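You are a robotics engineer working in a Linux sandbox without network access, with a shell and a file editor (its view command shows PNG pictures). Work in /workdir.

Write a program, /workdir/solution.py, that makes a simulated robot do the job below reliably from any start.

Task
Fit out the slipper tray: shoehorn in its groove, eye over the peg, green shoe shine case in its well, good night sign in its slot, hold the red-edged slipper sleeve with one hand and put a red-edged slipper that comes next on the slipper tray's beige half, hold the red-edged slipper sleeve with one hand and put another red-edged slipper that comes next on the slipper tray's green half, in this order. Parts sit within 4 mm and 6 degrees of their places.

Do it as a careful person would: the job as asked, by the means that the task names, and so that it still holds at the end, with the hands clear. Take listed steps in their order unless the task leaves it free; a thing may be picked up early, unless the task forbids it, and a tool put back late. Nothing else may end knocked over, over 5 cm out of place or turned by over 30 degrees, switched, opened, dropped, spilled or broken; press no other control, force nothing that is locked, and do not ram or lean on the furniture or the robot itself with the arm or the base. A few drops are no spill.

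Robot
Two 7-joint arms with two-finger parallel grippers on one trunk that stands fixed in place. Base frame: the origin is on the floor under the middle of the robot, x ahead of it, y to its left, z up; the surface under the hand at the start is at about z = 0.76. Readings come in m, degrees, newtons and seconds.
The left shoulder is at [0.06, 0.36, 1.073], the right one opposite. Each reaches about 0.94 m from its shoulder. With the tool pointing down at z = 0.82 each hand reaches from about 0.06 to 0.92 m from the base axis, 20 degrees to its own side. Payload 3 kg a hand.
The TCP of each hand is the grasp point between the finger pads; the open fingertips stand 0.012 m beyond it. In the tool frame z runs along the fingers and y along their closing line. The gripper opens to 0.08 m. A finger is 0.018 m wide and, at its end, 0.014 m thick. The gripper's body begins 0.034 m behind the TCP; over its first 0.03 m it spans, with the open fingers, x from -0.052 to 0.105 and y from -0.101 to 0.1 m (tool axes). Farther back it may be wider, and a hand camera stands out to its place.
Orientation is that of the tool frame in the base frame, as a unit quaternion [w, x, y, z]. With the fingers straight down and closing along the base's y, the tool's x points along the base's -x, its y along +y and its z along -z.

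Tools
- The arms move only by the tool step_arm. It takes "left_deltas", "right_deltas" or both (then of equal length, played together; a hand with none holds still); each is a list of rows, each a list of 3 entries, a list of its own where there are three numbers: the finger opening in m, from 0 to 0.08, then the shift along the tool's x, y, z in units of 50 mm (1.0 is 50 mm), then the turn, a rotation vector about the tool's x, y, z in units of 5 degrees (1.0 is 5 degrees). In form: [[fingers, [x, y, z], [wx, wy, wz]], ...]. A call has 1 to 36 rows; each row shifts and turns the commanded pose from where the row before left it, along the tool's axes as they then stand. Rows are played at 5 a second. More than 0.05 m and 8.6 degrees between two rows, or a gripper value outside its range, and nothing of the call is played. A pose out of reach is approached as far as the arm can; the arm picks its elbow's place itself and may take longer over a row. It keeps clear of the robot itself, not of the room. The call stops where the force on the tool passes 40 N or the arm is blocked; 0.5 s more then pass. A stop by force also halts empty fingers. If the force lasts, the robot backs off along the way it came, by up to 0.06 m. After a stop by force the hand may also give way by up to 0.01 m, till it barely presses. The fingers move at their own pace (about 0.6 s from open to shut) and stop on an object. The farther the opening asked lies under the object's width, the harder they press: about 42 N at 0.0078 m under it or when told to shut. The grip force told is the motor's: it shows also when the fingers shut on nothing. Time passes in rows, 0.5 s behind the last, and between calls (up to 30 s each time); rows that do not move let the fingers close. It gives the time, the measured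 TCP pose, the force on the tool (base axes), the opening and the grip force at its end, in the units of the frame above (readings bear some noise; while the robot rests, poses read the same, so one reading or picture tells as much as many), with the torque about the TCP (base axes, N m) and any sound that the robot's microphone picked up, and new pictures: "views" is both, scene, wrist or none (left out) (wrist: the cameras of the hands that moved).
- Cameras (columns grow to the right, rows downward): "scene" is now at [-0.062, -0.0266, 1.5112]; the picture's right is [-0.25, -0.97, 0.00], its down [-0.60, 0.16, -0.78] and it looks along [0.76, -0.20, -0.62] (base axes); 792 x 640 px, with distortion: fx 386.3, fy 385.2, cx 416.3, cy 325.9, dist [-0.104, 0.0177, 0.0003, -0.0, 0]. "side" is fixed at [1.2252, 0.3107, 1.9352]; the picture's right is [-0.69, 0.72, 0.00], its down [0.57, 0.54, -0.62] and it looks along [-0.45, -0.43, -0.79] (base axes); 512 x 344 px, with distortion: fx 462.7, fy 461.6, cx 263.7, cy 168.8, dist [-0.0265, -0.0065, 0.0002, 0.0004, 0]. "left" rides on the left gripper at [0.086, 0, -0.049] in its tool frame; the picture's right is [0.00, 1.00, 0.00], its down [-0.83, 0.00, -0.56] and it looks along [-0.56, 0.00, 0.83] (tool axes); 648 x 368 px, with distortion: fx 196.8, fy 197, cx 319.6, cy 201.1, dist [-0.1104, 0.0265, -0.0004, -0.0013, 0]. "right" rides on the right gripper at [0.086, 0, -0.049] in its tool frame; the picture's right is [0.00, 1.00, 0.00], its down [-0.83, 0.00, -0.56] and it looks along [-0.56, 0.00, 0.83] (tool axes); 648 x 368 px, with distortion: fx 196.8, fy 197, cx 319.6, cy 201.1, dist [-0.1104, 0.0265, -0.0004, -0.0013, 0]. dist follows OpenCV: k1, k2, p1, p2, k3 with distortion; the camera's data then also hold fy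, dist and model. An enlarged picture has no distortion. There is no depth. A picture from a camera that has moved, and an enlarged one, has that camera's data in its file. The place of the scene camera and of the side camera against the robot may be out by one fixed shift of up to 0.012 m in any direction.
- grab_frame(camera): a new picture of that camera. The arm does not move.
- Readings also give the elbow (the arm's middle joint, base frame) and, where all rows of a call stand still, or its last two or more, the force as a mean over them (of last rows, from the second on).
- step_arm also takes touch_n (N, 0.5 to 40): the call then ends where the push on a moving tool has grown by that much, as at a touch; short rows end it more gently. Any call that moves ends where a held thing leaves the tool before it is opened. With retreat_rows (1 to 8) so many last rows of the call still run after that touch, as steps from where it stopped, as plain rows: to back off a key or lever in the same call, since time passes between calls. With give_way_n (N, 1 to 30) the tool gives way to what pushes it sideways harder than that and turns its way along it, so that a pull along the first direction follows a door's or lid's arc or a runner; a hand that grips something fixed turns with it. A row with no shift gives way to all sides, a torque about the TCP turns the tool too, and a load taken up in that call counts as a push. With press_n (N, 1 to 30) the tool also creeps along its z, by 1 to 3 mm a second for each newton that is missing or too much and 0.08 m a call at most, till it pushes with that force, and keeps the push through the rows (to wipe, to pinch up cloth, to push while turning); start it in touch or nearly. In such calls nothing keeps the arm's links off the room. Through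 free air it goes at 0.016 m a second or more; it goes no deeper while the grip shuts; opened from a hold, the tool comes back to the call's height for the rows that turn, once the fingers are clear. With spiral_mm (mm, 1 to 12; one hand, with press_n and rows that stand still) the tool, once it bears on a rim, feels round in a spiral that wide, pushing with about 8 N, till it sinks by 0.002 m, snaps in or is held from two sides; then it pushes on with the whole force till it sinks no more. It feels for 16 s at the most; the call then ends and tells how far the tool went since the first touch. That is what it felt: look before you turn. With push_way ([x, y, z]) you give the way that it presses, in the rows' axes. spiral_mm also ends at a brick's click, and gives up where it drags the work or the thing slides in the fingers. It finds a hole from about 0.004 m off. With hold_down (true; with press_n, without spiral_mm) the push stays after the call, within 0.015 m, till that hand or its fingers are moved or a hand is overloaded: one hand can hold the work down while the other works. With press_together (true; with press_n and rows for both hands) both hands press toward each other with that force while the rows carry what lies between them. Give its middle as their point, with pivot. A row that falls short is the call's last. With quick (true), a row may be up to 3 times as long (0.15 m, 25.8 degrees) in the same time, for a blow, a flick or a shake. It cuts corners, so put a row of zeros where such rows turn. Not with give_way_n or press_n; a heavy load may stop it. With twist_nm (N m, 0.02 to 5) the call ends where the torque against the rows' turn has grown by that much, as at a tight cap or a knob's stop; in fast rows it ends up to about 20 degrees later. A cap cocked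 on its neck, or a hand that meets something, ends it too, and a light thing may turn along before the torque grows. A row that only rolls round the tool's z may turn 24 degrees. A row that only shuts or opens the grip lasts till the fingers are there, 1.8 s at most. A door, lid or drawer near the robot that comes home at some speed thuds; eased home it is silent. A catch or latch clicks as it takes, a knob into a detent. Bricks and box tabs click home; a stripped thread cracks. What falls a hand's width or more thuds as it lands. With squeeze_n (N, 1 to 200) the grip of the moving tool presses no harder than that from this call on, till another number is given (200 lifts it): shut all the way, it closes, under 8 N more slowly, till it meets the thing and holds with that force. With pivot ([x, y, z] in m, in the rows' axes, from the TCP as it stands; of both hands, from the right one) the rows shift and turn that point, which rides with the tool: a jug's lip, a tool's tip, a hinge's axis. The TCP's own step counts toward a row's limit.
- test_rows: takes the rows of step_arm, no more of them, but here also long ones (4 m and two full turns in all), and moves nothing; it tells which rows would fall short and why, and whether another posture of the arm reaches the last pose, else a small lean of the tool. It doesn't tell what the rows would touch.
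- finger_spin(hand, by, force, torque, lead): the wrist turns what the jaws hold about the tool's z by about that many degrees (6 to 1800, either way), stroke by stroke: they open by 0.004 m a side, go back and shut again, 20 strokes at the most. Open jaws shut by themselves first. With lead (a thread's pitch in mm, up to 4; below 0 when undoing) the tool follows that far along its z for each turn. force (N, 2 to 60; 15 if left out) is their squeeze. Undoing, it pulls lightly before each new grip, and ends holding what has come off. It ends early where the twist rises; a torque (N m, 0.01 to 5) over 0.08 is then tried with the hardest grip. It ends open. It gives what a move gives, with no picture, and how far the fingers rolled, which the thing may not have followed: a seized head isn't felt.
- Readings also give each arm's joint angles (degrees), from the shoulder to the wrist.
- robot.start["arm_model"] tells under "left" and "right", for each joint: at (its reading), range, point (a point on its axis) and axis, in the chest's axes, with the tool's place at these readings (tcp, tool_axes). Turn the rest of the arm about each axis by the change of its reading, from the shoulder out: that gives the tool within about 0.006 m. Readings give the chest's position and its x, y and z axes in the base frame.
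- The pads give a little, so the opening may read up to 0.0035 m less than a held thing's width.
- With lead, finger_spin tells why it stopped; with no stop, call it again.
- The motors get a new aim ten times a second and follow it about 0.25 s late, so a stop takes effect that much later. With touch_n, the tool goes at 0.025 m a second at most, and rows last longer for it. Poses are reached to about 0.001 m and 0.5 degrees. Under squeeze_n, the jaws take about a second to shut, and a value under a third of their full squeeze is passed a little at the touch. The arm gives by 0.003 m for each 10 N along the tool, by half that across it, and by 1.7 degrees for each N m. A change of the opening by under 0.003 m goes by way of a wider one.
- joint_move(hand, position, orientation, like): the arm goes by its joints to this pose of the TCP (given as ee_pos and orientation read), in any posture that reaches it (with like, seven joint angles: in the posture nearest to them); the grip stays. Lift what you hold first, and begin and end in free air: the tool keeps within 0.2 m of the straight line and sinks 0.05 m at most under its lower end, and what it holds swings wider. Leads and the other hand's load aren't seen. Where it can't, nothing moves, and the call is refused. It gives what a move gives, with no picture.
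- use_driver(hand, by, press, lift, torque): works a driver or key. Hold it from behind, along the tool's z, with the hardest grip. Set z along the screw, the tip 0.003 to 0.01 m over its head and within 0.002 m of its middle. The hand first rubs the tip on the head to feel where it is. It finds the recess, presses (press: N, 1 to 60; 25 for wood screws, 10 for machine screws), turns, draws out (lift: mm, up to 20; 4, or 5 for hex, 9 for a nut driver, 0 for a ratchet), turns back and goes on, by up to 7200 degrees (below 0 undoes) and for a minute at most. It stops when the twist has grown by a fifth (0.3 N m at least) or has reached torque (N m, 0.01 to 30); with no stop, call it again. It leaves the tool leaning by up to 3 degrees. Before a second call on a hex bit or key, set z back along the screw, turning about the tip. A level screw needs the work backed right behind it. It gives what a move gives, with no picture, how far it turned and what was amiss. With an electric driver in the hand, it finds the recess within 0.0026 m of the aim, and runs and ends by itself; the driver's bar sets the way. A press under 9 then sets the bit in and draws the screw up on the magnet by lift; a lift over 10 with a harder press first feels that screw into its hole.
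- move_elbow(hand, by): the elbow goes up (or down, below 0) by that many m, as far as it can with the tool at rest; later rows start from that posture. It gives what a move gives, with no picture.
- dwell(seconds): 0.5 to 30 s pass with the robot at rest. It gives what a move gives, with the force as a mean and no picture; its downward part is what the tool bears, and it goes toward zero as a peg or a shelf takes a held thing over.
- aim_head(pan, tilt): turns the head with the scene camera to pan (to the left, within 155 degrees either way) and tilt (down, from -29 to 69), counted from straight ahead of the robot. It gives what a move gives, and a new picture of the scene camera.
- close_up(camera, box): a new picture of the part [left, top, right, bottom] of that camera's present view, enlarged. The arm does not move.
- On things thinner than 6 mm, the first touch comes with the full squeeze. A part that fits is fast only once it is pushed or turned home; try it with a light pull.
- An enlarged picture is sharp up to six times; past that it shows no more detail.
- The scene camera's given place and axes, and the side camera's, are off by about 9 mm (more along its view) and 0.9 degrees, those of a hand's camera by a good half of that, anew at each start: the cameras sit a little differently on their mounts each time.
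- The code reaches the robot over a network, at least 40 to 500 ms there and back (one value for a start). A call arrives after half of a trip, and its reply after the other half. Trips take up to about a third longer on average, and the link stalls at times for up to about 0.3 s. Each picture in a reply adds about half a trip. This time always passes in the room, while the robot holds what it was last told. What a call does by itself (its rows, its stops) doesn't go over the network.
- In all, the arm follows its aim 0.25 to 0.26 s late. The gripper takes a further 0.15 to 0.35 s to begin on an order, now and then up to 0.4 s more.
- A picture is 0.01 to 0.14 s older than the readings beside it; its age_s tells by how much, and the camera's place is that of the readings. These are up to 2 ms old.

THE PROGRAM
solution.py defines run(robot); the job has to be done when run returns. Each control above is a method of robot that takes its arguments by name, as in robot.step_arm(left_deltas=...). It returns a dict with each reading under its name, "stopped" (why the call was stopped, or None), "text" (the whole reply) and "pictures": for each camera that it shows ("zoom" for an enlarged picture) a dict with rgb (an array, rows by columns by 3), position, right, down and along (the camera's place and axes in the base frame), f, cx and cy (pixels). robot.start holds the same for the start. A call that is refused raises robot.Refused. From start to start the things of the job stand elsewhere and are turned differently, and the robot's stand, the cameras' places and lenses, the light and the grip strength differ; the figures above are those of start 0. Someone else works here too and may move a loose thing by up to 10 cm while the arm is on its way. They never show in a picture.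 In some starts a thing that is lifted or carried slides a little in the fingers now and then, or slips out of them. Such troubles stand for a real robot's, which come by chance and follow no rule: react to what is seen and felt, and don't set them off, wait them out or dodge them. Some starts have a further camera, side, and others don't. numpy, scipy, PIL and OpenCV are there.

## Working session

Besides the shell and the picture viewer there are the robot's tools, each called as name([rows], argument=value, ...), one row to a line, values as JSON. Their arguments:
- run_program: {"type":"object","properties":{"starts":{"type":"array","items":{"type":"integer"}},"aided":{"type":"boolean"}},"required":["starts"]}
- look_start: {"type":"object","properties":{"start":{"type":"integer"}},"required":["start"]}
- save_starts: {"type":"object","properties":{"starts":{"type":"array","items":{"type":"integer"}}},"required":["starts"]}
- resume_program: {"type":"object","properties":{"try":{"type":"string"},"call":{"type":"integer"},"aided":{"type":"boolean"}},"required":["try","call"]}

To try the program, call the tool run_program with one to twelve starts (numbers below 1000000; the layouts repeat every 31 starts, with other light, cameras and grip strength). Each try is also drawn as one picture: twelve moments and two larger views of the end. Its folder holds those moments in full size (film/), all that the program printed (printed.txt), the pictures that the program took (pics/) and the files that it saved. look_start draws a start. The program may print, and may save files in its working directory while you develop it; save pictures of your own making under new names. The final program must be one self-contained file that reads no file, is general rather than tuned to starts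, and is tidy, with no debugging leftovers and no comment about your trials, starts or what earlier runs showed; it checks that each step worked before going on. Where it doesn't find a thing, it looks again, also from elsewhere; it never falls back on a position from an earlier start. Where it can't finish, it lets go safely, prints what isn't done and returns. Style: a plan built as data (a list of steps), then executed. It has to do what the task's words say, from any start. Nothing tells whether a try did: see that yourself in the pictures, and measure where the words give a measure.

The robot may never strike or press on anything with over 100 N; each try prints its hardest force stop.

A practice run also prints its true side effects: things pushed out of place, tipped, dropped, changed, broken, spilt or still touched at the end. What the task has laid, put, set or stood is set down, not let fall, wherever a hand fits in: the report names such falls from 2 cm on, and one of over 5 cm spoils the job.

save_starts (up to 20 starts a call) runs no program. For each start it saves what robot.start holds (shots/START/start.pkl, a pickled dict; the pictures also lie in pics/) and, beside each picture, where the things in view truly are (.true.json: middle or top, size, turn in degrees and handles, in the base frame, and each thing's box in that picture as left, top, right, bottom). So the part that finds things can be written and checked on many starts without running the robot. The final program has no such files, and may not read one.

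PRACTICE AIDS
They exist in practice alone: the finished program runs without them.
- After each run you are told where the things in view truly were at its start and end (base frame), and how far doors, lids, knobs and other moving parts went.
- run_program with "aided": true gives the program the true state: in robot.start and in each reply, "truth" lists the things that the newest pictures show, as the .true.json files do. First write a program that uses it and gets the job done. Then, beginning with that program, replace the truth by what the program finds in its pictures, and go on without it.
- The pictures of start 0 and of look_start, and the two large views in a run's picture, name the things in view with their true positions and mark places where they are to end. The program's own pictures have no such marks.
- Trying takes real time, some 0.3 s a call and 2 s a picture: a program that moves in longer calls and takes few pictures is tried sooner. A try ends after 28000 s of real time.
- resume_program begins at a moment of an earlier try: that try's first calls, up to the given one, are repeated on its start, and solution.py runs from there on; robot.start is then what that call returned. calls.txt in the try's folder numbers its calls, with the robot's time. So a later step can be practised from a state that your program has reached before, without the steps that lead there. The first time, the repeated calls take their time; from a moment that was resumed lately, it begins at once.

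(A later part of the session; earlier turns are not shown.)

```bash
cd /workdir && cat src/d_job.py
```

```text
# ---------------------------------------------------------------- looking and moving about

DESK = (0.36, 1.08, -0.8, 0.55)
SURVEYS = [((0.68, -0.2), 0, 22), ((0.62, -0.42), 0, 25), ((0.62, 0.05), 25, 15), ((0.6, -0.15), 90, 25),
           ((0.6, 0.15), -90, 42), ((0.85, -0.25), 0, 0)]
LEFT_REST, RIGHT_REST = tool((0.5, 0.47, 1.08)), tool((0.52, -0.36, 1.02), 90)
HALF_TURN = frame(yaw=180)


class Desk:
    """What the robot knows of the desk, and how it looks and moves there."""

    def __init__(self, robot):
        readings = dict(robot.start)
        self.robot = robot
        self.left, self.right = Arm(robot, "left", readings), Arm(robot, "right", readings)
        self.mount, self.offset = np.eye(4), np.zeros(3)
        self.table = 0.76
        self.places, self.in_tray = {}, set()
        self.held, self.in_hand, self.target = None, None, None

    def look(self, points=None):
        """The right hand's picture, and an enlarged one round points."""
        def view(picture):
            seen = View(picture, self.right.pose, self.mount, self.offset)
            if not self.held:
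                seen.hide_fingers(self.right.width)
            return seen

        views = [view(self.robot.grab_frame(camera="right")["pictures"]["right"])]
        if points is not None:
            size = np.array(views[0].clear.shape[::-1])
            pixels = np.clip(views[0].pixels(points), 0, size)
            half = size * np.clip((np.ptp(pixels, axis=0) / size).max() / 2 + 0.025, 1 / 12, 0.4)
            middle = np.clip((pixels.min(0) + pixels.max(0)) / 2, half, size - half)
            frame_box = np.r_[middle - half, middle + half].astype(int).tolist()
            views.append(view(self.robot.close_up(camera="right", box=frame_box)["pictures"]["zoom"]))
        return views

    def spot(self, view, thing, area=DESK):
        """The thing's pose if the picture shows it, else None."""
        alike = SLIPPERS + [SLEEVE] if thing in SLIPPERS else (TRAY, HORN) if thing in (CASE, SIGN) else ()
        others = [corners for other in alike if other in self.places for corners in other.corners(self.places[other])]
        best, best_match = None, thing.least_match
        for score, pose in search(view, thing.patches, self.table, area, thing.cell, thing.turns, others)[:6]:
            if score > 0.25:
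                pose, share = fit([view], thing.edges, shifted(pose, z=thing.stands_on), (0.008, 0.004, 0.002),
                                  tolerance=max(thing.tolerance, 0.0003))
                if score + share > best_match:
                    best, best_match = pose, score + share
        return best

    def note(self, view, *things):
        for thing in things:
            pose = self.spot(view, thing)
            if pose is not None:
                self.places[thing] = pose
                if thing is SIGN:
                    self.places[HOLDER] = at_height(pose, self.table)

    def survey(self, *things):
        """Look over the desk from one place after another till the first of the things is found."""
        self.places.pop(things[0], None)
        for (x, y), yaw, tilt in SURVEYS:
            self.travel(self.in_reach(looking((x, y, self.table), 0.38, yaw, tilt)))
            view = self.look()[0]
            self.note(view, *things)
            if things[0] in self.places:
                return view
        raise Setback(f"the {things[0].name} is nowhere to be seen")

    def in_reach(self, pose, spare=0.02):
        """The pose, drawn toward the right shoulder till the arm gets there with reach to spare."""
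        for _ in range(200):
            if self.right.spare_reach(pose) >= spare:
                break
            pose = shifted(pose, *(0.003 * (SHOULDERS["right"] - pose[:3, 3])[:2]))
        return pose

    def obstacles(self, *but):
        return np.vstack([np.zeros((1, 3))] + [thing.points(pose) for thing, pose in self.places.items() if thing not in but])

    def way(self, start, goal):
        """Up, across and down, as low as keeps the right hand and its load well over everything."""
        boxes, points = hand_boxes(self.right.opening), self.obstacles(self.held)
        points = points[np.r_[True, points[1:, 2] > self.table + 0.024]]

        def clear(pose):
            if lowest(boxes, pose) < self.table + 0.048 or gap(boxes, pose, points) < 0.012:
                return False
            return not self.held or (lowest(self.held.boxes, pose @ self.in_hand) > self.table + 0.036
                                     and gap(self.held.boxes, pose @ self.in_hand, points) > 0.012)

        for height in self.table + np.arange(0.06, 0.2, 0.01):
            ends = [at_height(pose, max(height, pose[2, 3])) for pose in (start, goal)]
            spare = min(0.015, *map(self.right.spare_reach, ends))
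            if all(clear(self.in_reach(pose, spare)) for pose in between(*ends, pace=0.02)):
                break
        up = [ends[0]] if height > start[2, 3] else []
        down = [goal] if height > goal[2, 3] else []
        return up + [self.in_reach(pose, spare) for pose in between(*ends, pace=0.9 * ROW_SHIFT)] + down

    def travel(self, goal, **options):
        self.right.move(*self.way(self.right.aim, goal), **options)


# ---------------------------------------------------------------- the tray and its parts

CALIBRATION_VIEWS = [(0, 0, 0.24), (90, 10, 0.25), (135, 42, 0.22), (180, 26, 0.2)]
PART_SQUEEZE = 35
STAGE = frame((-0.066, -0.07, MAT), -90)
FAR_REACHES = [HORN.seat @ HORN.grips[0][0], SIGN.seat @ SIGN.grips[0][0], BEIGE_SLIPPER.seat @ tool((0, 0, TIP), roll=-4)]


def set_aside(pose, distance):
    """The tool pose, shifted level and away from its camera."""
    return shifted(pose, *(-distance * pose[:2, 0] / norm(pose[:2, 0])))


class Fitter(Desk):
    """Seats the shoehorn, the case and the sign."""

    def calibrate(self):
        """Find the tray, and learn from its emblems how the hand camera really sits."""
        self.left.move(LEFT_REST)
        views = [self.survey(TRAY)]
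        tray = self.places[TRAY]
        for yaw, tilt, distance in CALIBRATION_VIEWS:
            self.travel(self.in_reach(looking(carry(tray, (-0.015, 0, 0)), distance, yaw, tilt)), rest=1)
            views += self.look()
        sightings = {}
        for view in views:
            pose = self.spot(view, TRAY)
            if pose is not None and apart(pose, tray)[0] < 0.035:
                pose, _ = fit([view], RINGS, pose, (0.009, 0.005, 0.002), (0.02, 0.02, 0.01, 0.02, 0.02, 0.1))
                sightings[view] = view.edges(RINGS, pose, 0.0015)
        if len(sightings) < 4:
            raise Setback("the tray's emblems were not seen from enough sides")
        slack = np.array([0.01, 0.01, 0.01, 0.02, 0.02, 0.02, 0.05, 0.05, 0.02, 0.001, 0.001, 0.2])

        def misses(change):
            for view in sightings:
                view.mount = twist((change * slack)[:6])
            pose = tray @ twist((change * slack)[6:])
            return np.concatenate([view.misses(seen, pose)[seen[4]] for view, seen in sightings.items()])

        change = least_squares(lambda c: np.r_[misses(c), c], np.zeros(12), loss="soft_l1").x
        if np.percentile(abs(misses(change)), 85) > 2.5:
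            raise Setback("the pictures of the tray do not agree")
        offset = np.median([(view.given - view.hand @ CAMERA_IN_TOOL)[:3, 3] for view in views], axis=0)
        self.mount, self.offset = twist((change * slack)[:6]), self.offset + offset
        tray = shifted(tray @ twist((change * slack)[6:]), *-offset)
        self.places[TRAY], self.table = frame(tray[:3, 3], heading(tray)), tray[2, 3]
        views[0].mount, views[0].given = self.mount, shifted(views[0].given, *-offset)
        self.note(views[0], HORN, CASE, SIGN, SLEEVE)

    def set_tray(self, pose):
        pose = frame((*pose[:2, 3], self.table), heading(pose))
        for thing in self.in_tray:
            self.places[thing] = pose @ inv(self.places[TRAY]) @ self.places[thing]
        self.places[TRAY] = pose

    def check_tray(self, views, may_travel=True):
        """Measure the tray anew; if it is not near where it was, find it again. True if it had stayed."""
        for view, (thing, pose) in product(views, self.places.items()):
            for corners in thing.corners(pose) if thing is not TRAY else ():
                view.hide(corners)
        fits = []
        for x, y in ((0, 0), (0.007, 0), (-0.007, 0), (0, 0.007), (0, -0.007)):
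            fits.append(fit(views, TRAY.edges, shifted(self.places[TRAY], x, y), (0.004, 0.002, 0.001), ON_TABLE))
            if fits[-1][1] > 0.82:
                break
        pose, share = max(fits, key=lambda result: result[1])
        if share < 0.62:
            if not may_travel:
                return False
            known = self.places[TRAY]
            try:
                self.survey(TRAY)
                pose = self.places[TRAY]
            finally:
                self.places[TRAY] = known
        self.set_tray(pose)
        return share >= 0.62

    def shortfall(self):
        """How far the tray has to come toward the robot for the hand to reach its far side."""
        for distance in np.arange(0, 0.2, 0.001):
            tray = shifted(self.places[TRAY], x=-distance)
            if all(self.right.spare_reach(tray @ pose) > 0.009 for pose in FAR_REACHES):
                break
        return distance

    def draw_tray(self):
        """Draw the tray nearer with the fingertips on its mat, no farther than is needed."""
        arm, lag = self.right, 0.007
        for _ in range(5):
            if self.shortfall() < 0.005:
                return
            spot = self.places[TRAY] @ tool((-0.035, 0.033, MAT + TIP + 0.002), 180, 12)
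            arm.opening = 0.0
            self.travel(shifted(spot, z=0.045))
            if not self.check_tray(self.look()):
                continue
            before, distance = self.places[TRAY], self.shortfall()
            arm.move(shifted(spot, z=0.005))
            arm.feel(0.008)
            arm.press(5, rest=2)
            arm.press(5, shifted(arm.pose, x=-distance - lag))
            arm.nudge(z=0.08)
            self.set_tray(shifted(before, x=-distance))
            self.check_tray(self.look())
            lag = np.clip(lag + distance - (before - self.places[TRAY])[0, 3], 0, 0.012)
        raise Setback("the tray does not come within reach")

    def choose_grip(self, part):
        """The grip that takes the part to its seat with room for the hand, else one that takes it to the mat,
        to be laid the right way round. Gives the part's pose, the grip, the width and where the part goes."""
        arm, points = self.right, self.obstacles(part)
        poses = [self.places[part]] + [self.places[part] @ HALF_TURN] * part.two_way
        options = []
        for grips, target, extra in ((part.grips, part.seat, 0), (part.spare_grips, STAGE, 100)):
            for pose, (rank, (grip, width)) in product(poses, enumerate(grips)):
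                start, end = pose @ grip, self.places[TRAY] @ target @ grip
                boxes = hand_boxes(min(width + 0.014, WIDE_OPEN))
                room = min([gap(boxes, shifted(start, z=z), points) for z in (0, 0.015, 0.03)]
                           + [gap(boxes[4:], end, points)])
                turning = abs(tool_angles(start)[0] - tool_angles(end)[0])
                spare = min(map(arm.spare_reach, (start, end, set_aside(shifted(end, z=0.03), part.aside))))
                if spare > 0.002 and room > -0.002:
                    cost = extra + 0.3 * rank + turning / 90 + 300 * max(0, 0.008 - room) + 200 * (room < 0.002)
                    cost += 100 * max(0, 0.02 - spare)
                    options.append((cost, pose, grip, width, target))
        for _, pose, grip, width, target in sorted(options, key=lambda option: option[0])[:12]:
            start, end = pose @ grip, self.places[TRAY] @ target @ grip
            if arm.can(*self.way(arm.pose, start), shifted(start, z=0.05), shifted(end, z=0.04), end):
                return pose, grip, width, target
        raise Setback(f"there is no way to grip the {part.name}")

    def examine(self, views, part, expected):
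        """The pose of a part that lies near the expected one in pictures from close by, else None."""
        top = frame((expected @ part.top)[:3, 3], heading(expected))
        for lean in part.leans:
            pose, share = fit(views, part.near_edges, top @ frame(tilt=lean) @ inv(part.top), (0.005, 0.003, 0.0015, 0.001),
                              LEANING if part is SIGN else FLAT)
            if share > 0.72:
                return pose
        return None

    def pick(self, part):
        """Grip the part and lift it."""
        arm = self.right
        for _ in range(5):
            if part not in self.places:
                self.survey(part, *(thing for thing in (HORN, CASE, SIGN, SLEEVE) if thing is not part))
            pose, grip, width, self.target = self.choose_grip(part)
            arm.opening = min(width + 0.014, WIDE_OPEN)
            self.travel(shifted(pose @ grip, z=0.05))
            views = self.look(carry(pose, part.near_edges[:, :3]))
            seen = self.examine(views, part, pose)
            if seen is None:
                del self.places[part]
                self.note(views[0], part)
                continue
            self.places[part] = seen
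            if apart(seen @ grip, pose @ grip)[0] < 0.006 and abs(heading(inv(seen) @ pose)) < 5:
                break
        else:
            raise Setback(f"the {part.name} does not stay where it is seen")
        goal = seen @ grip
        above = min(0.04, seen[2, 3] + part.height + 0.003 - lowest(hand_boxes(arm.opening), goal))
        arm.move(shifted(goal, z=above))
        if arm.feel(above, force=5, pace=0.004):
            raise Setback(f"the fingers met something on their way down to the {part.name}")
        arm.grip(0.0, rows=2, squeeze_n=PART_SQUEEZE)
        if abs(arm.width - width + 0.001) > 0.004:
            raise Setback(f"the fingers did not close on the {part.name}")
        loose = inv(arm.pose) @ seen
        self.held, self.in_hand = part, shifted(loose, y=-loose[1, 3])
        if part is SIGN and part not in self.in_tray:
            self.places[HOLDER] = frame((*seen[:2, 3], self.table), heading(seen))
        del self.places[part]
        self.in_tray.discard(part)
        arm.nudge(z=0.016, pace=0.008)

    def gauge(self):
        """Measure how the held part sits in the fingers, and where the tray is. True if the tray had stayed."""
        arm, part = self.right, self.held
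        if not arm.holds:
            raise Setback(f"the {part.name} slipped out of the fingers")
        edges = moved(part.held_edges, self.in_hand)
        opening = self.places[TRAY] @ at_height(part.seat, part.rim) @ inv(part.top)
        views = self.look(np.vstack([carry(arm.pose, edges[:, :3]), carry(opening, part.edges[:, :3])]))
        pose, share = fit(views, edges, arm.pose, (0.005, 0.003, 0.0015, 0.001), BETWEEN_PADS)
        if share < 0.5:
            raise Setback(f"the {part.name} cannot be made out in the fingers")
        self.in_hand = inv(arm.pose) @ pose @ self.in_hand
        for view, corners in product(views, part.corners(arm.pose @ self.in_hand)):
            view.hide(corners)
            view.hide_fingers(arm.width)
        return self.check_tray(views)

    def over_seat(self, height):
        """The tool pose that has the held part over its seat, its underside at that height in the tray."""
        return self.places[TRAY] @ at_height(self.held.seat, height) @ inv(self.in_hand)

    def let_go(self):
        arm, part = self.right, self.held
        self.places[part] = arm.pose @ self.in_hand
        self.in_tray.add(part)
        arm.grip(min(arm.width + 0.009, WIDE_OPEN), rows=2)
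        self.held = None
        arm.nudge(z=0.04, pace=0.015)

    def insert(self):
        """Bring the held part to its seat, line it up by sight and lower it in by touch."""
        arm, part = self.right, self.held
        clear = PEG + 0.009 if part is not SIGN else BLOCK + 0.009
        for _ in range(8):
            hover = set_aside(self.over_seat(clear), part.aside)
            if apart(arm.pose, hover)[0] > 0.06:
                self.travel(hover, rest=1)
            else:
                arm.move(at_height(arm.aim, hover[2, 3]), hover, pace=0.012, rest=1)
            if not self.gauge():
                continue
            goal = self.over_seat(part.entry + 0.002)
            arm.move(at_height(goal, arm.aim[2, 3]), goal, pace=0.01)
            arm.trim(goal)
            fingers_low = goal[2, 3] - lowest(hand_boxes(arm.width), goal) + self.table + part.rim + 0.0005
            home = max(self.over_seat(part.seat[2, 3] - 0.001)[2, 3], fingers_low)
            arm.feel(goal[2, 3] - home, pace=0.0015)
            if arm.pose[2, 3] < home + 0.0035:
                return self.let_go()
        raise Setback(f"the {part.name} does not go into its seat")

    def lay_down(self):
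        arm = self.right
        self.travel(shifted(self.places[TRAY] @ STAGE @ inv(self.in_hand), z=0.006))
        arm.feel(0.007)
        self.let_go()

    def is_seated(self, part):
        """Look from where the hand is whether the part lies in its seat."""
        seat = self.places[TRAY] @ part.seat
        views = self.look(carry(seat, part.near_edges[:, :3]))
        pose, share = fit(views, part.near_edges, seat, (0.005, 0.003, 0.0015, 0.001), FREE)
        self.places[part] = pose
        self.check_tray(views)
        distance, angle = apart(self.places[TRAY] @ part.seat @ part.top, pose @ part.top)
        self.places[part] = pose
        return share > 0.6 and distance < 0.0035 and angle < 5

    def fit_part(self, part):
        if not self.held:
            self.draw_tray()
            self.pick(part)
        if self.target is STAGE:
            self.lay_down()
            self.pick(part)
        if self.target is STAGE:
            raise Setback(f"the {part.name} cannot be taken the right way round")
        self.insert()
        if not self.is_seated(part):
            raise Setback(f"the {part.name} does not lie right in its seat")
```

```bash
cd /workdir && cat src/e_slippers.py
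```

```text
# ---------------------------------------------------------------- the slippers

# In the sleeve's frame: where its film is pinched, and where that pinch is then held,
# raised to make the mouth gape and drawn back to make room in front of it.
FILM_PINCH = tool((0.284, 0, 0.045), 180)
FILM_HELD = tool((0.354, 0, 0.11), 180)
MOUTH_ROOM = np.array([[(0.002, -0.06, 0), (0.12, 0.06, 0.1)]])
HEEL_INSIDE, HEEL_OUTSIDE, TOE_OUTSIDE = 0.12, 0.035, 0.03

HEEL_GRIP, HEEL_SQUEEZE = tool((0.004, 0, TIP)), 22
BESIDE_HEEL = box((0.004, 0.01, 0.016), (-0.052, 0.052), (0,))
SAGGING = (0.01, 0.01, 0.0005, 0.005, 0.05, 0.2)
LYING = (0.01, 0.01, 0.01, 0.03, 0.1, 0.2)
BETWEEN_TIPS = (0.005, 0.002, 0.002, 0.05, 0.1, 0.1)

# A slipper swings in the grip on its heel, so its toe trails till it hangs. The heel's ways, as (ahead, height):
# up from where the toe is free, and down to the seat, gliding backward so that the toe lands and leans forward.
RISE = [(0.06, 0.19), (0.11, 0.24), (0.17, 0.32)]
GLIDE = [(0.24, 0.315), (0.24, 0.284), (0.09, 0.263), (0, 0.238), (-0.06, 0.197), (-0.1, 0.14), (-0.05, 0.07)]


class Job(Fitter):
    """Also lays out the slippers."""

    def __init__(self, robot):
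        super().__init__(robot)
        self.sleeve_home, self.sleeve_stand, self.heel = None, None, None

    def find_sleeve(self):
        """Look down on the sleeve. Once it has been handled, only its closed end is as it was."""
        if SLEEVE not in self.places:
            self.survey(SLEEVE)
        for _ in range(2):
            self.travel(self.in_reach(self.places[SLEEVE] @ tool((0.03, 0, 0.2), 180, 42)), rest=1)
            view = self.look()[0]
            pose = self.spot(view, SLEEVE)
            if pose is None and self.sleeve_home is not None:
                pose = scan(view, SLEEVE_END, self.sleeve_home, (0.12, 0.08), range(-20, 21, 4), cell=0.003)
            if pose is not None:
                self.places[SLEEVE] = pose
                return pose, view
            self.survey(SLEEVE)
        raise Setback("the slipper sleeve cannot be made out")

    def pinch_film(self, spot):
        """Press the left fingertips on the film and gather a fold, anew till they shut on it firmly."""
        arm = self.left
        for _ in range(4):
            arm.opening = 0.03
            arm.move(spot, rest=2)
            arm.feel(0.035, pace=0.004)
            arm.press(6, rest=4)
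            arm.opening = 0.0
            arm.press(6, rest=6)
            if arm.holds and arm.squeeze > 15 and arm.width < 0.003:
                return

    def hold_sleeve(self):
        """Pinch the sleeve's closed end with the left hand and raise it."""
        arm = self.left
        arm.opening, self.right.opening = 0.03, 0.0
        if arm.pose[2, 3] < LEFT_REST[2, 3] - 0.01:
            arm.move(at_height(arm.aim, self.table + 0.2), LEFT_REST)
        sleeve, before = self.find_sleeve()
        arm.move(shifted(sleeve @ FILM_PINCH, z=0.1), sleeve @ FILM_PINCH)
        (was, _), (now, share) = (fit([view], SLEEVE.edges, sleeve, (0.008, 0.004, 0.002), tolerance=SLEEVE.tolerance)
                                  for view in (before, self.look()[0]))
        if apart(now, was)[0] > 0.01 or (share < 0.4 and self.sleeve_home is None):
            raise Setback("the slipper sleeve does not lie where it was seen")
        self.pinch_film(sleeve @ FILM_PINCH)
        if self.sleeve_home is None:
            self.sleeve_home = sleeve
            for back in np.arange(0, 0.1, 0.005):
                self.sleeve_stand = sleeve @ frame((back, 0, 0))
                if gap(MOUTH_ROOM, self.sleeve_stand, self.obstacles(SLEEVE)) > 0:
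                    break
            self.heel = self.sleeve_stand @ frame((HEEL_INSIDE, 0, 0))
        goal = self.sleeve_stand @ FILM_HELD
        arm.move(at_height(shifted(arm.aim, *0.3 * (goal - arm.aim)[:3, 3]), goal[2, 3]), goal, pace=0.015)
        self.places[SLEEVE] = goal @ inv(at_height(FILM_PINCH, FILM_HELD[2, 3]))
        self.check_hold()

    def check_hold(self):
        if not self.left.holds:
            raise Setback("the sleeve is not in the left hand")

    def in_sleeve(self, pose):
        """How far along the sleeve a pose lies, if it is in line with it; else far ahead of it."""
        along, across, _ = (inv(self.sleeve_stand) @ pose)[:3, 3]
        return along if abs(across) < 0.08 else -1.0

    def heel_guesses(self, slipper):
        yield self.heel
        try:
            self.survey(slipper)
            yield self.places.pop(slipper)
        except Setback:
            pass
        for along in (0.08, -0.04, -0.16):
            yield self.sleeve_stand @ frame((along, 0, 0))

    def find_heel(self, slipper):
        """Look down on the heel of the next slipper, first where it is expected. Gives the pictures."""
        self.right.opening = 0.0
        for guess in self.heel_guesses(slipper):
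            guess = frame((*guess[:2, 3], self.table + SOLE / 2), heading(guess))
            self.travel(self.in_reach(guess @ tool((-0.05, 0, 0.11), 180, 30)), rest=1)
            views = self.look(carry(guess, box((-0.05, 0.09), (-0.06, 0.06), (0,))))
            pose = scan(views[0], HEEL, guess, (0.08, 0.06), range(-24, 25, 6))
            pose, share = fit(views, HEEL, pose, (0.004, 0.002), SAGGING, slipper.tolerance)
            if share > 0.7:
                self.heel = frame(pose[:3, 3], heading(pose))
                return views
        raise Setback("no slipper's heel is to be seen")

    def is_bare(self, view):
        """Whether the heel lies clear of the film, with room for the fingers beside it."""
        beside = np.median(redness(view, carry(at_height(self.heel, self.table), BESIDE_HEEL)).reshape(-1, 2), axis=0)
        return self.in_sleeve(self.heel) < (0.06 if beside.min() > 0.3 else 0.0)

    def drag_heel(self):
        """Reach into the sleeve's mouth, press on the heel with shut fingers and draw it out."""
        arm, heel = self.right, at_height(self.heel, self.table)
        drag = -max(self.in_sleeve(heel) - HEEL_OUTSIDE, 0.02) * self.sleeve_stand[:3, 0]
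        arm.move(heel @ tool((-0.065, 0, 0.038), 180, 30))
        arm.move(heel @ tool((0.014, 0, 0.038), 180, 30), pace=0.012)
        arm.feel(0.025, force=2)
        arm.press(7, rest=4)
        arm.press(7, shifted(arm.aim, *drag), pace=0.006)
        arm.nudge(*heel[:3, :3] @ (-0.01, 0, 0.02), pace=0.01)
        self.heel = shifted(heel, *drag)
        self.check_hold()

    def pinch_heel(self, slipper, views):
        """Take the heel by its sides, low enough to hold it and high enough to miss what lies under it.
        The fingers barely span it, so they come down behind it and slide on."""
        arm, behind = self.right, shifted(HEEL_GRIP, x=-0.01, z=-0.001)
        arm.opening = WIDE_OPEN
        self.travel(self.in_reach(self.heel @ shifted(behind, z=0.05), spare=0.004), rest=1)
        views = views + self.look(carry(self.heel, HEEL[:, :3]))
        pose, share = fit(views, HEEL, self.heel, (0.005, 0.003, 0.0015), LYING, tolerance=0.0004)
        if share < 0.6:
            raise Setback("the heel does not stay where it is seen")
        self.heel = frame((*pose[:2, 3], max(pose[2, 3], self.table)), heading(pose))
        above = self.heel @ shifted(behind, z=0.011)
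        arm.move(above, pace=0.02)
        arm.trim(above)
        touched = arm.feel(0.011, pace=0.0015)
        if arm.pose[2, 3] > above[2, 3] - 0.0075:
            raise Setback("the fingers met something on their way down to the heel")
        arm.move(at_height(self.heel @ HEEL_GRIP, arm.aim[2, 3] + 0.0004 * touched), pace=0.004)
        arm.grip(0.0, rows=4, squeeze_n=HEEL_SQUEEZE)
        if not 0.064 < arm.width < 0.078:
            raise Setback("the fingers did not close on the heel")
        self.held, self.in_hand = slipper, inv(at_height(HEEL_GRIP, arm.pose[2, 3] - self.heel[2, 3]))

    def hoisted(self, lying, ahead, height):
        """The tool pose that has the held heel so far from where it would lie, tilted half as much as the slipper."""
        slope = np.degrees(np.arcsin(min(height / SLIPPER_LENGTH, 1)))
        return self.in_reach(lying @ frame((ahead, 0, height), tilt=slope / 2) @ inv(self.in_hand), spare=0.01)

    def draw_out(self):
        """Lift the heel, going backward till the toe has left the sleeve, and on till the slipper hangs."""
        arm, lying = self.right, self.right.aim @ self.in_hand
        back = max(self.in_sleeve(lying) + SLIPPER_LENGTH - TOE_OUTSIDE, 0)
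        for share, height, pace in ((0.035, 0.015, 0.008), (0.45, 0.06, 0.015), (0.9, 0.12, 0.015)):
            arm.move(self.hoisted(lying, -share * back, height), pace=pace)
            self.heel = at_height(arm.pose @ self.in_hand, lying[2, 3])
            if share < 0.5 and not self.left.holds:
                self.put_down()
                self.check_hold()
        arm.move(*(self.hoisted(lying, ahead - back, height) for ahead, height in RISE), pace=0.02)

    def spread(self):
        """Let the hanging slipper down on its half of the mat, toe first."""
        seat = self.places[TRAY] @ self.held.seat
        self.right.move(*(self.hoisted(seat, *station) for station in GLIDE), self.over_half(0.008), pace=0.02, rest=1)

    def over_half(self, height):
        """The tool pose that has the held heel over its place, leaning no more than the reach asks for."""
        for roll in range(0, -10, -1):
            pose = self.places[TRAY] @ self.held.seat @ frame((0, 0, height), roll=roll) @ inv(self.in_hand)
            if self.right.spare_reach(pose) > 0.008:
                break
        return pose

    def gauge_slipper(self):
        """Measure how the slipper is shifted and turned in the fingers, and where the tray is."""
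        arm = self.right
        expected = arm.pose @ self.in_hand
        views = self.look(carry(expected, INSOLE[:, :3]))
        for view in views:
            view.hide_fingers(arm.width)
        pose, share = fit(views, INSOLE, expected, (0.01, 0.005, 0.003, 0.0015), BETWEEN_TIPS, self.held.tolerance)
        if share > 0.5:
            change = inv(expected) @ pose
            self.in_hand = self.in_hand @ frame((*change[:2, 3], 0), heading(change))
        for view, corners in product(views, self.held.corners(pose)):
            view.hide(corners)
        self.check_tray(views, may_travel=False)

    def settle(self):
        """Line the slipper up on its half and lay the heel down."""
        arm = self.right
        self.gauge_slipper()
        arm.move(self.over_half(0.005), pace=0.004)
        arm.trim(self.over_half(0.005))
        self.put_down(0.006)

    def put_down(self, depth=None):
        """Lower what the right hand holds till it rests, and let go."""
        arm = self.right
        if depth is None:
            depth = lowest(self.held.boxes[:1], arm.pose @ self.in_hand) - self.table + 0.01
        arm.feel(depth, force=2, pace=0.0015 if depth < 0.02 else 0.004)
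        if self.held in SLIPPERS:
            self.heel = arm.pose @ self.in_hand
        arm.grip(min(arm.width + 0.014, WIDE_OPEN), rows=3)
        self.held = None
        arm.nudge(z=0.05, pace=0.02)

    def lies_right(self, slipper):
        seat = self.places[TRAY] @ slipper.seat
        self.travel(self.in_reach(looking(carry(seat, (0.1, 0, 0)), 0.24, 90, 20)), rest=1)
        views = self.look(carry(seat, INSOLE[:, :3]))
        laid = frame((*self.heel[:2, 3], seat[2, 3]), heading(self.heel))
        self.heel, share = fit(views, INSOLE, laid, (0.008, 0.004, 0.002), FREE, slipper.tolerance)
        for view, corners in product(views, slipper.corners(self.heel)):
            view.hide(corners)
        self.check_tray(views)
        off = inv(self.places[TRAY] @ slipper.seat) @ self.heel
        return share > 0.6 and norm(carry(off, (0.13, 0, 0))[:2] - (0.13, 0)) < 0.004 and abs(heading(off)) < 3

    def lay_slipper(self, slipper):
        if self.held:
            self.spread()
        else:
            if not self.left.holds:
                self.hold_sleeve()
            for _ in range(4):
                views = self.find_heel(slipper)
                if self.is_bare(views[0]):
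                    break
                self.drag_heel()
            else:
                raise Setback("the heel does not come out of the sleeve")
            self.pinch_heel(slipper, views)
            if np.all(np.less(apart(self.heel, self.places[TRAY] @ slipper.seat), (0.04, 20))):
                self.right.nudge(z=0.01, pace=0.005)
            else:
                self.draw_out()
                self.spread()
        self.settle()
        if not self.lies_right(slipper):
            raise Setback(f"the {slipper.name} does not lie right")
        self.places[slipper] = self.heel
        self.in_tray.add(slipper)
        self.heel = self.sleeve_stand @ frame((0.07, 0, 0))

    def return_sleeve(self):
        """Lay the sleeve down where it was."""
        arm = self.left
        if arm.holds:
            arm.move(at_height(self.sleeve_home @ FILM_PINCH, arm.aim[2, 3]), self.sleeve_home @ FILM_PINCH, pace=0.015)
            arm.feel(0.026, pace=0.004)
        arm.grip(0.04, rows=3)
        arm.move(at_height(arm.aim, LEFT_REST[2, 3]), pace=0.03)

    def regroup(self):
        """After a setback: note what the right hand has lost, and get it clear."""
        arm = self.right
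        if self.held and not arm.holds:
            if self.held in SLIPPERS:
                self.heel = arm.pose @ self.in_hand
            self.held = None
        if self.held in SLIPPERS and arm.pose[2, 3] < self.table + 0.2:
            self.put_down()
        if not self.held:
            if arm.opening == 0 and arm.width > 0.0007:
                arm.grip(min(arm.width + 0.014, WIDE_OPEN), rows=3)
            arm.move(at_height(arm.aim, max(arm.aim[2, 3], self.table + 0.09)), pace=0.02)

    def withdraw(self):
        """Let go of everything and bring both hands clear."""
        self.regroup()
        if self.held:
            self.put_down()
        self.return_sleeve()
        self.travel(RIGHT_REST)


# ---------------------------------------------------------------- the plan

@dataclass
class Step:
    text: str
    action: callable
    arguments: tuple = ()
    tries: int = 5


PLAN = [
    Step("find the slipper tray", Job.calibrate, tries=3),
    Step("put the shoehorn in its groove, eye over the peg", Job.fit_part, (HORN,)),
    Step("put the shoe shine case in its well", Job.fit_part, (CASE,)),
    Step("put the good night sign in its slot", Job.fit_part, (SIGN,)),
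    Step("hold the sleeve and put a slipper on the beige half", Job.lay_slipper, (BEIGE_SLIPPER,)),
    Step("hold the sleeve and put a slipper on the green half", Job.lay_slipper, (GREEN_SLIPPER,)),
]


def carry_out(job, step):
    """Try the step till it has worked. False if it never does."""
    for attempt in range(step.tries):
        try:
            if attempt:
                job.regroup()
            step.action(job, *step.arguments)
            return True
        except (Setback, job.robot.Refused) as setback:
            print(f"{step.text}: {setback}")
    return False


def run(robot):
    job = Job(robot)
    for number, step in enumerate(PLAN):
        if not carry_out(job, step):
            print("Not done:", "; ".join(rest.text for rest in PLAN[number:]))
            break
    else:
        print("The slipper tray is fitted out.")
    carry_out(job, Step("bring the hands clear", Job.withdraw, tries=3))
```

```bash
cd /workdir && cat src/dev.py src/t_all.py src/t_var.py src/t_rigid.py; cat tools/b.sh tools/s.sh tools/smoke.py; ls tools; ls runs | tail -5; nproc; ls /workdir
```

```text
# ================================================================ DEV
import pickle as _pk, traceback as _tb, sys as _sys, time as _time
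np.set_printoptions(suppress=True,precision=1,linewidth=220)
_LOG=open('log.txt','w'); _S={'truth':{}, 'n':0,'clock':0,'views':[], 'all':[]}
_print0=print
def log(*a): _print0('%6.1f'%_S['clock'],*a,file=_LOG,flush=True)
def p6(P): return np.r_[P[:3,3]*1e3,turn_of(P)]
def tp(P): return np.r_[P[:3,3]*1e3,tool_angles(P)]
class _Rob:
    def __init__(s,r): s._r=r; s.start=r.start; s.Refused=r.Refused
    def __getattr__(s,n):
        f=getattr(s._r,n)
        def g(**k):
            r=f(**k); _S['n']+=1; _S['clock']=r.get('clock',_S['clock'])
            if r.get('truth'):
                seen=set()
                for t in r['truth']:
                    nm=t['name']
                    if nm=='red-edged slipper':
                        if nm not in seen: _S['truth'][nm]=[]
                        _S['truth'][nm].append(t); seen.add(nm)
                    else: _S['truth'][nm]=t
            who=_sys._getframe(1); names=[]
            while who and len(names)<5: names.append(who.f_code.co_name); who=who.f_back
            if n=='step_arm':
                for sd in('left','right'):
                    if sd+'_deltas' in k:
                        A=Arm(None,sd,r)
                        log('  #%d'%_S['n'],'<'.join(x for x in names if x not in('play','_play')),sd[0],len(k[sd+'_deltas']),tp(A.pose),'F',r[sd+'_wrist_force'],'w%.1f/%.1f g%.0f/%.0f'%(r['left_grip_width']*1e3,r['right_grip_width']*1e3,r['left_grip_force'],r['right_grip_force']),'q',np.round(r[sd+'_joint angles']).astype(int).tolist(),('STOP '+r['stopped'][:70]) if r['stopped'] else '', 'SOUND '+r['text'].split('sound')[1][:60] if 'sound' in r['text'] else '')
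            elif n=='test_rows':
                if 'every row is in reach' not in r['text']: log('  #%d test'%_S['n'],r['text'][:200].replace('\n',' '))
            return r
        return g
_fit0=fit
def fit(views,edges,pose,reaches,*a,**k):
    P,sh=_fit0(views,edges,pose,reaches,*a,**k); who=_sys._getframe(1).f_code.co_name
    if who not in('spot','calibrate'):
        log('    fit',who,'#%d'%_S['n'],'share %.2f'%sh,'change',p6(inv(pose)@P),'at',p6(P))
        for v in views: v.marks=getattr(v,'marks',[])+[(v.edges(edges,P,0.001),P,k.get('tolerance',0.00012))]
        for i,v in enumerate(views):
            im=np.clip(v.picture['rgb'][...,::-1]*1.4,0,255).astype(np.uint8).copy()
            for sg,Q,tol in v.marks:
                if len(sg[0]):
                    for u,m in zip(v.pixels(carry(Q,sg[0])),abs(v.misses(sg,Q,tol))): cv2.circle(im,(int(round(u[0]*16)),int(round(u[1]*16))),16,(0,255,255) if m<2.5 else (255,0,0),-1,cv2.LINE_AA,4)
            cv2.imwrite('v%03d_%d.jpg'%(v.n,i),im)
    return P,sh
_look0=Desk.look
def _look(self,*a,**k):
    V=_look0(self,*a,**k); who=_sys._getframe(1).f_code.co_name
    for v in V:
        v.n=_S['n']; _S['all'].append((who,_S['n'],{**{a:b for a,b in v.picture.items() if a!='rgb'},'jpg':cv2.imencode('.jpg',v.picture['rgb'],[1,97])[1]},self.right.pose,self.right.width+1*bool(self.held),(self.mount,self.offset),dict(_S['truth'])))
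    return V
Desk.look=_look
_spot0=Desk.spot
def _spot(self,view,thing,*a):
    P=_spot0(self,view,thing,*a); log('    spot',thing.name,None if P is None else p6(P)); return P
Desk.spot=_spot
def truth(*names):
    for n in names:
        t=_S['truth'].get(n)
        for t in (t if isinstance(t,list) else [t]):
            if t: log('    TRUE',{k:v for k,v in t.items() if k not in('size','box')})
def slips():
    out=[]
    for t in _S['truth'].get('red-edged slipper',[]):
        cs=np.array(t['corners']); i=min((norm(cs[i]-cs[(i+1)%4]),i) for i in range(4))[1]
        heel=(cs[i]+cs[(i+1)%4])/2; toe=(cs[(i+2)%4]+cs[(i+3)%4])/2; u=toe-heel
        out.append((heel,np.degrees(np.arctan2(u[1],u[0]))))
        log('    SLIP heel',heel*1e3,'toe',toe*1e3,'yaw %.1f'%out[-1][1],'mid',t['centre'],'roll %.0f'%(1e3*(cs[i]-cs[(i+1)%4])[2]))
    t=_S['truth'].get('red-edged slipper sleeve')
    if t: log('    SLEEVE',t['centre'],np.round(np.array(t.get('corners',[0]))*1e3).astype(int).tolist())
    return out
def dump(): _pk.dump(_S['all'],open('views.pkl','wb'))
_play0=Arm.play
def _play(self,rows,**k):
    aim=self.aim
    for _,s,t in rows: aim=aim@twist(np.r_[np.multiply(s,0.05),np.radians(t)*5])
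    r=_play0(self,rows,**k)
    if _S.get('lag',1): log('        lag',(self.pose-aim)[:3,3]*1e3,turn_of(self.pose@inv(aim)))
    return r
Arm.play=_play
_run0=run
def print(*a):
    log('PRINT',*a); _print0('%.0fs'%_S['clock'],str(a[0]).split(': ')[-1][:90])
_co0=carry_out
def carry_out(job,step):
    log('==',step.text); _S['job']=job; r=_co0(job,step)
    return r
def _wrap(name):
    f=getattr(Job,name)
    def g(self,*a,**k):
        r=f(self,*a,**k)
        log('  --',name,r if isinstance(r,(bool,np.bool_)) else '', 'heel',None if self.heel is None else p6(self.heel))
        if name in('find_heel','lies_right','gauge_slipper'): slips()
        return r
    setattr(Job,name,g)
for _n in ('find_heel','is_bare','pinch_heel','lies_right','gauge_slipper'): _wrap(_n)
_red0=redness
def redness(v,p):
    r=_red0(v,p); log('    redness',np.round(r*100)); return r
def run(robot):
    _S['lag']=0; _S['hash']=int(abs(robot.start['left_ee_pos'][0])*1e4+abs(robot.start['right_ee_pos'][1])*1e4+abs(robot.start['right_ee_pos'][2])*1e4); log('HASH',_S['hash']%4)
    try: _run0(_Rob(robot))
    except Exception: log(_tb.format_exc()); _print0(_tb.format_exc())
    _print0('clock',_S['clock']); dump()
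def _pinch(self,spot):
    arm=self.left
    for k in range(4):
        plain=(_S['hash']+k)%2
        arm.opening=0.03; arm.move(spot,rest=2); arm.feel(0.035,pace=0.004); arm.press(6,rest=4); t=_S['clock']
        if plain: arm.grip(0.0,rows=6)
        else: arm.opening=0.0; arm.press(6,rest=6)
        log('PINCH','plain' if plain else 'press','t%.1f w%.1f g%.0f'%(_S['clock']-t,arm.width*1e3,arm.squeeze))
        if arm.holds and arm.squeeze>15 and arm.width<0.003: return
Job.pinch_film=_pinch
def _peek(self,tag):
    if hasattr(self.robot._r,'pose'): return
    self.robot.grab_frame(camera='scene'); log('PEEK',tag,tp(self.right.pose),'w%.1f'%(self.right.width*1e3)); slips(); truth('sign holder')
_do0=Job.draw_out
def _do(self):
    _do0(self); _peek(self,'top')
Job.draw_out=_do
def _spread(self):
    seat=self.places[TRAY]@self.held.seat
    for a,b in ((0,2),(2,3),(3,6),(6,8)):
        self.right.move(*(self.hoisted(seat,*s) for s in GLIDE[a:b]),*[self.over_half(0.008)]*(b==8),pace=0.02,rest=int(b==8)); _peek(self,'glide%d'%b)
Job.spread=_spread
_ph0=Job.pinch_heel
def _ph(self,*a):
    global HEEL_SQUEEZE
    HEEL_SQUEEZE=(22,32)[_S['hash']//2%2]; return _ph0(self,*a)
Job.pinch_heel=_ph
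def run(robot):
    job=Fitter(_Rob(robot))
    try:
        job.calibrate(); log('mount',p6(job.mount),job.table)
        for part,n in ((HORN,'shoehorn'),(CASE,'shoe shine case'),(SIGN,'good night sign')):
            log('==',part.name)
            try: job.fit_part(part); log('OK',part.name); print('OK',part.name)
            except Setback as e:
                log('FAIL',e); print('FAIL',e)
                if job.held: break
                job.right.grip(0.08 if part is SIGN else job.right.width+0.01); job.right.nudge(z=0.06)

            truth(n,"slipper tray's green half")
    except Exception: log(_tb.format_exc()); print(_tb.format_exc())
    dump()
#!/bin/bash
cd /workdir; cat src/a_base.py src/b_sight.py src/c_things.py src/d_job.py $(ls src/e_*.py 2>/dev/null) "${@/#/src/}" > solution.py; python3 tools/smoke.py ${N:-3} 2>&1 | tail -25; wc -l solution.py
#!/bin/bash
# s.sh run from-pattern n [grep -v pattern]
awk -v p="$2" '$0~p{f=1} f' /workdir/runs/$1/log.txt | sed -e 's/ q \[[^]]*\]//' -e 's/  */ /g' -e 's/\[ /[/g' -e 's,STOP stopped in,STOP,' -e 's,the force on the tool changed by as mu[a-z]*,touch,' -e 's,(right hand): ,,' -e 's/<g[<a-z_]*//' -e 's/<lay_slipper[<a-z_]*//' -e 's/^ *//' -e 's/ mid \[[^]]*\]//' -e 's/PRINT hold the sleeve and put a slipper on the/PRINT/' | grep -vE "${4:-^$}" | cut -c1-${W:-150} | head -${3:-60}
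# kinematic fake robot: runs the code paths of solution.py with stubbed sight, with and without random setbacks
import os,pickle,sys,random,types,io,contextlib,traceback,numpy as np; os.chdir('/tmp')
from scipy.spatial.transform import Rotation
M=types.ModuleType('sol'); sys.modules['sol']=M; G=M.__dict__; exec(compile(open('/workdir/solution.py').read(),'solution.py','exec'),G)
ST=pickle.load(open('/workdir/shots/0/start.pkl','rb')); frame,twist=G['frame'],G['twist']
P={'p':0.0}; bad=lambda k=1:random.random()<k*P['p']
def up(name,var):
    f=sys._getframe(1)
    while f:
        if f.f_code.co_name==name: return f.f_locals.get(var,True)
        f=f.f_back
class R:
    class Refused(Exception): pass
    def __init__(s):
        s.start=ST; s.r={k:v for k,v in ST.items() if k not in('pictures','truth')}; s.pose={h:G['Arm'](None,h,ST).pose for h in('left','right')}; s.held=0
    def step_arm(s,**k):
        stop=None
        for h in('left','right'):
            for o,sh,t in k.get(h+'_deltas',[]):
                assert 0<=o<=0.08 and np.linalg.norm(sh)<=1.0001 and np.linalg.norm(t)<=1.72,(o,sh,t)
                s.pose[h]=s.pose[h]@twist(np.r_[np.multiply(sh,0.05),np.radians(t)*5]); w=o
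                if o==0 and h=='left': w=0 if bad() else 0.0015
                if h=='right':
                    if o>0: s.held=0
                    elif 'squeeze_n' in k: s.held=0.07 if up('pinch_heel','x') else (up('pick','width') or up('take','width') or 0.07)-0.001
                    elif s.held and bad(0.03): s.held=0; stop='the held thing left the tool'
                    w=o or s.held
                s.r[h+'_grip_width']=w; s.r[h+'_grip_force']=30*(o==0)
            if h+'_deltas' in k: assert 1<=len(k[h+'_deltas'])<=36,len(k[h+'_deltas'])
            s.r[h+'_ee_pos']=s.pose[h][:3,3].tolist(); x,y,z,w=Rotation.from_matrix(s.pose[h][:3,:3]).as_quat(); s.r[h+'_orientation']=[w,x,y,z]
        return {**s.r,'stopped':stop or ('touch' if 'touch_n' in k and bad() else None),'text':''}
    def test_rows(s,**k): return {'text':'every row is in reach'}
    def grab_frame(s,camera):
        C=s.pose['right']@G['CAMERA_IN_TOOL']; p={**ST['pictures']['right'],'position':C[:3,3],'right':C[:3,0],'down':C[:3,1],'along':C[:3,2]}
        return {'pictures':{'right':p,'zoom':p},'text':''}
    def close_up(s,camera,box):
        assert 0<=box[0]<box[2]<=648 and 0<=box[1]<box[3]<=368,box; return s.grab_frame(camera)
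W={G['TRAY']:frame((0.826,-0.325,0.76)),G['HORN']:frame((0.48,-0.2,0.76),15),G['CASE']:frame((0.63,-0.3,0.76),8),G['SIGN']:frame((0.632,-0.166,0.7648),-7),G['SLEEVE']:frame((0.59,-0.085,0.76),90)}
def cal(self):
    self.left.move(G['LEFT_REST']); self.survey(G['TRAY'],G['HORN'],G['CASE'],G['SIGN'],G['SLEEVE'])
G['Desk'].spot=lambda self,v,t,*a,**k:None if bad() else self.places.get(t,W.get(t,frame((0.7,-0.3,0.76))))
G['fit']=lambda v,e,p,*a,**k:(p,0.0 if bad() else 1.0)
sc=G['scan']; G['scan']=lambda v,e,p,*a,**k:(sc(v,e,p,*a,**k),p)[1]
G['redness']=lambda v,p:np.ones(len(p))
G['PLAN'][0].action=cal
if 'dump' in G: G['dump']=lambda:0; G['_spot0']=None
for seed in range(int(sys.argv[1]) if len(sys.argv)>1 else 3):
    random.seed(seed); P['p']=0.15*bool(seed); o=io.StringIO()
    with contextlib.redirect_stdout(o): G['run'](R())
    t=o.getvalue()
    if 'Traceback' in t: print(t[t.index('Traceback'):][-900:]); break
    print(seed,len(t.splitlines()),[l[:70] for l in t.splitlines() if 'Not done' in l or 'fitted' in l or not seed])
b.sh
cal1.py
cal2.py
dat.py
dv.py
fit_parts.py
fit_tray.py
geo.py
gf.py
k1.py
kin.py
l.sh
last.sh
lastn.sh
mont.py
s.sh
smoke.py
summ.py
t1.py
t10.py
t11.py
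t12.py
t13.py
t14.py
t15.py
t16.py
t17.py
t18.py
t19.py
t2.py
t20.py
t21.py
t3.py
t4.py
t5.py
t6.py
t7.py
t8.py
t9.py
tri.py
031_start49
031_start51
031_start52
031_start56
031_start59
2
data
exp1.py
lib0.py
log.txt
pics
runs
shots
solution.py
src
start0
tools
view
```

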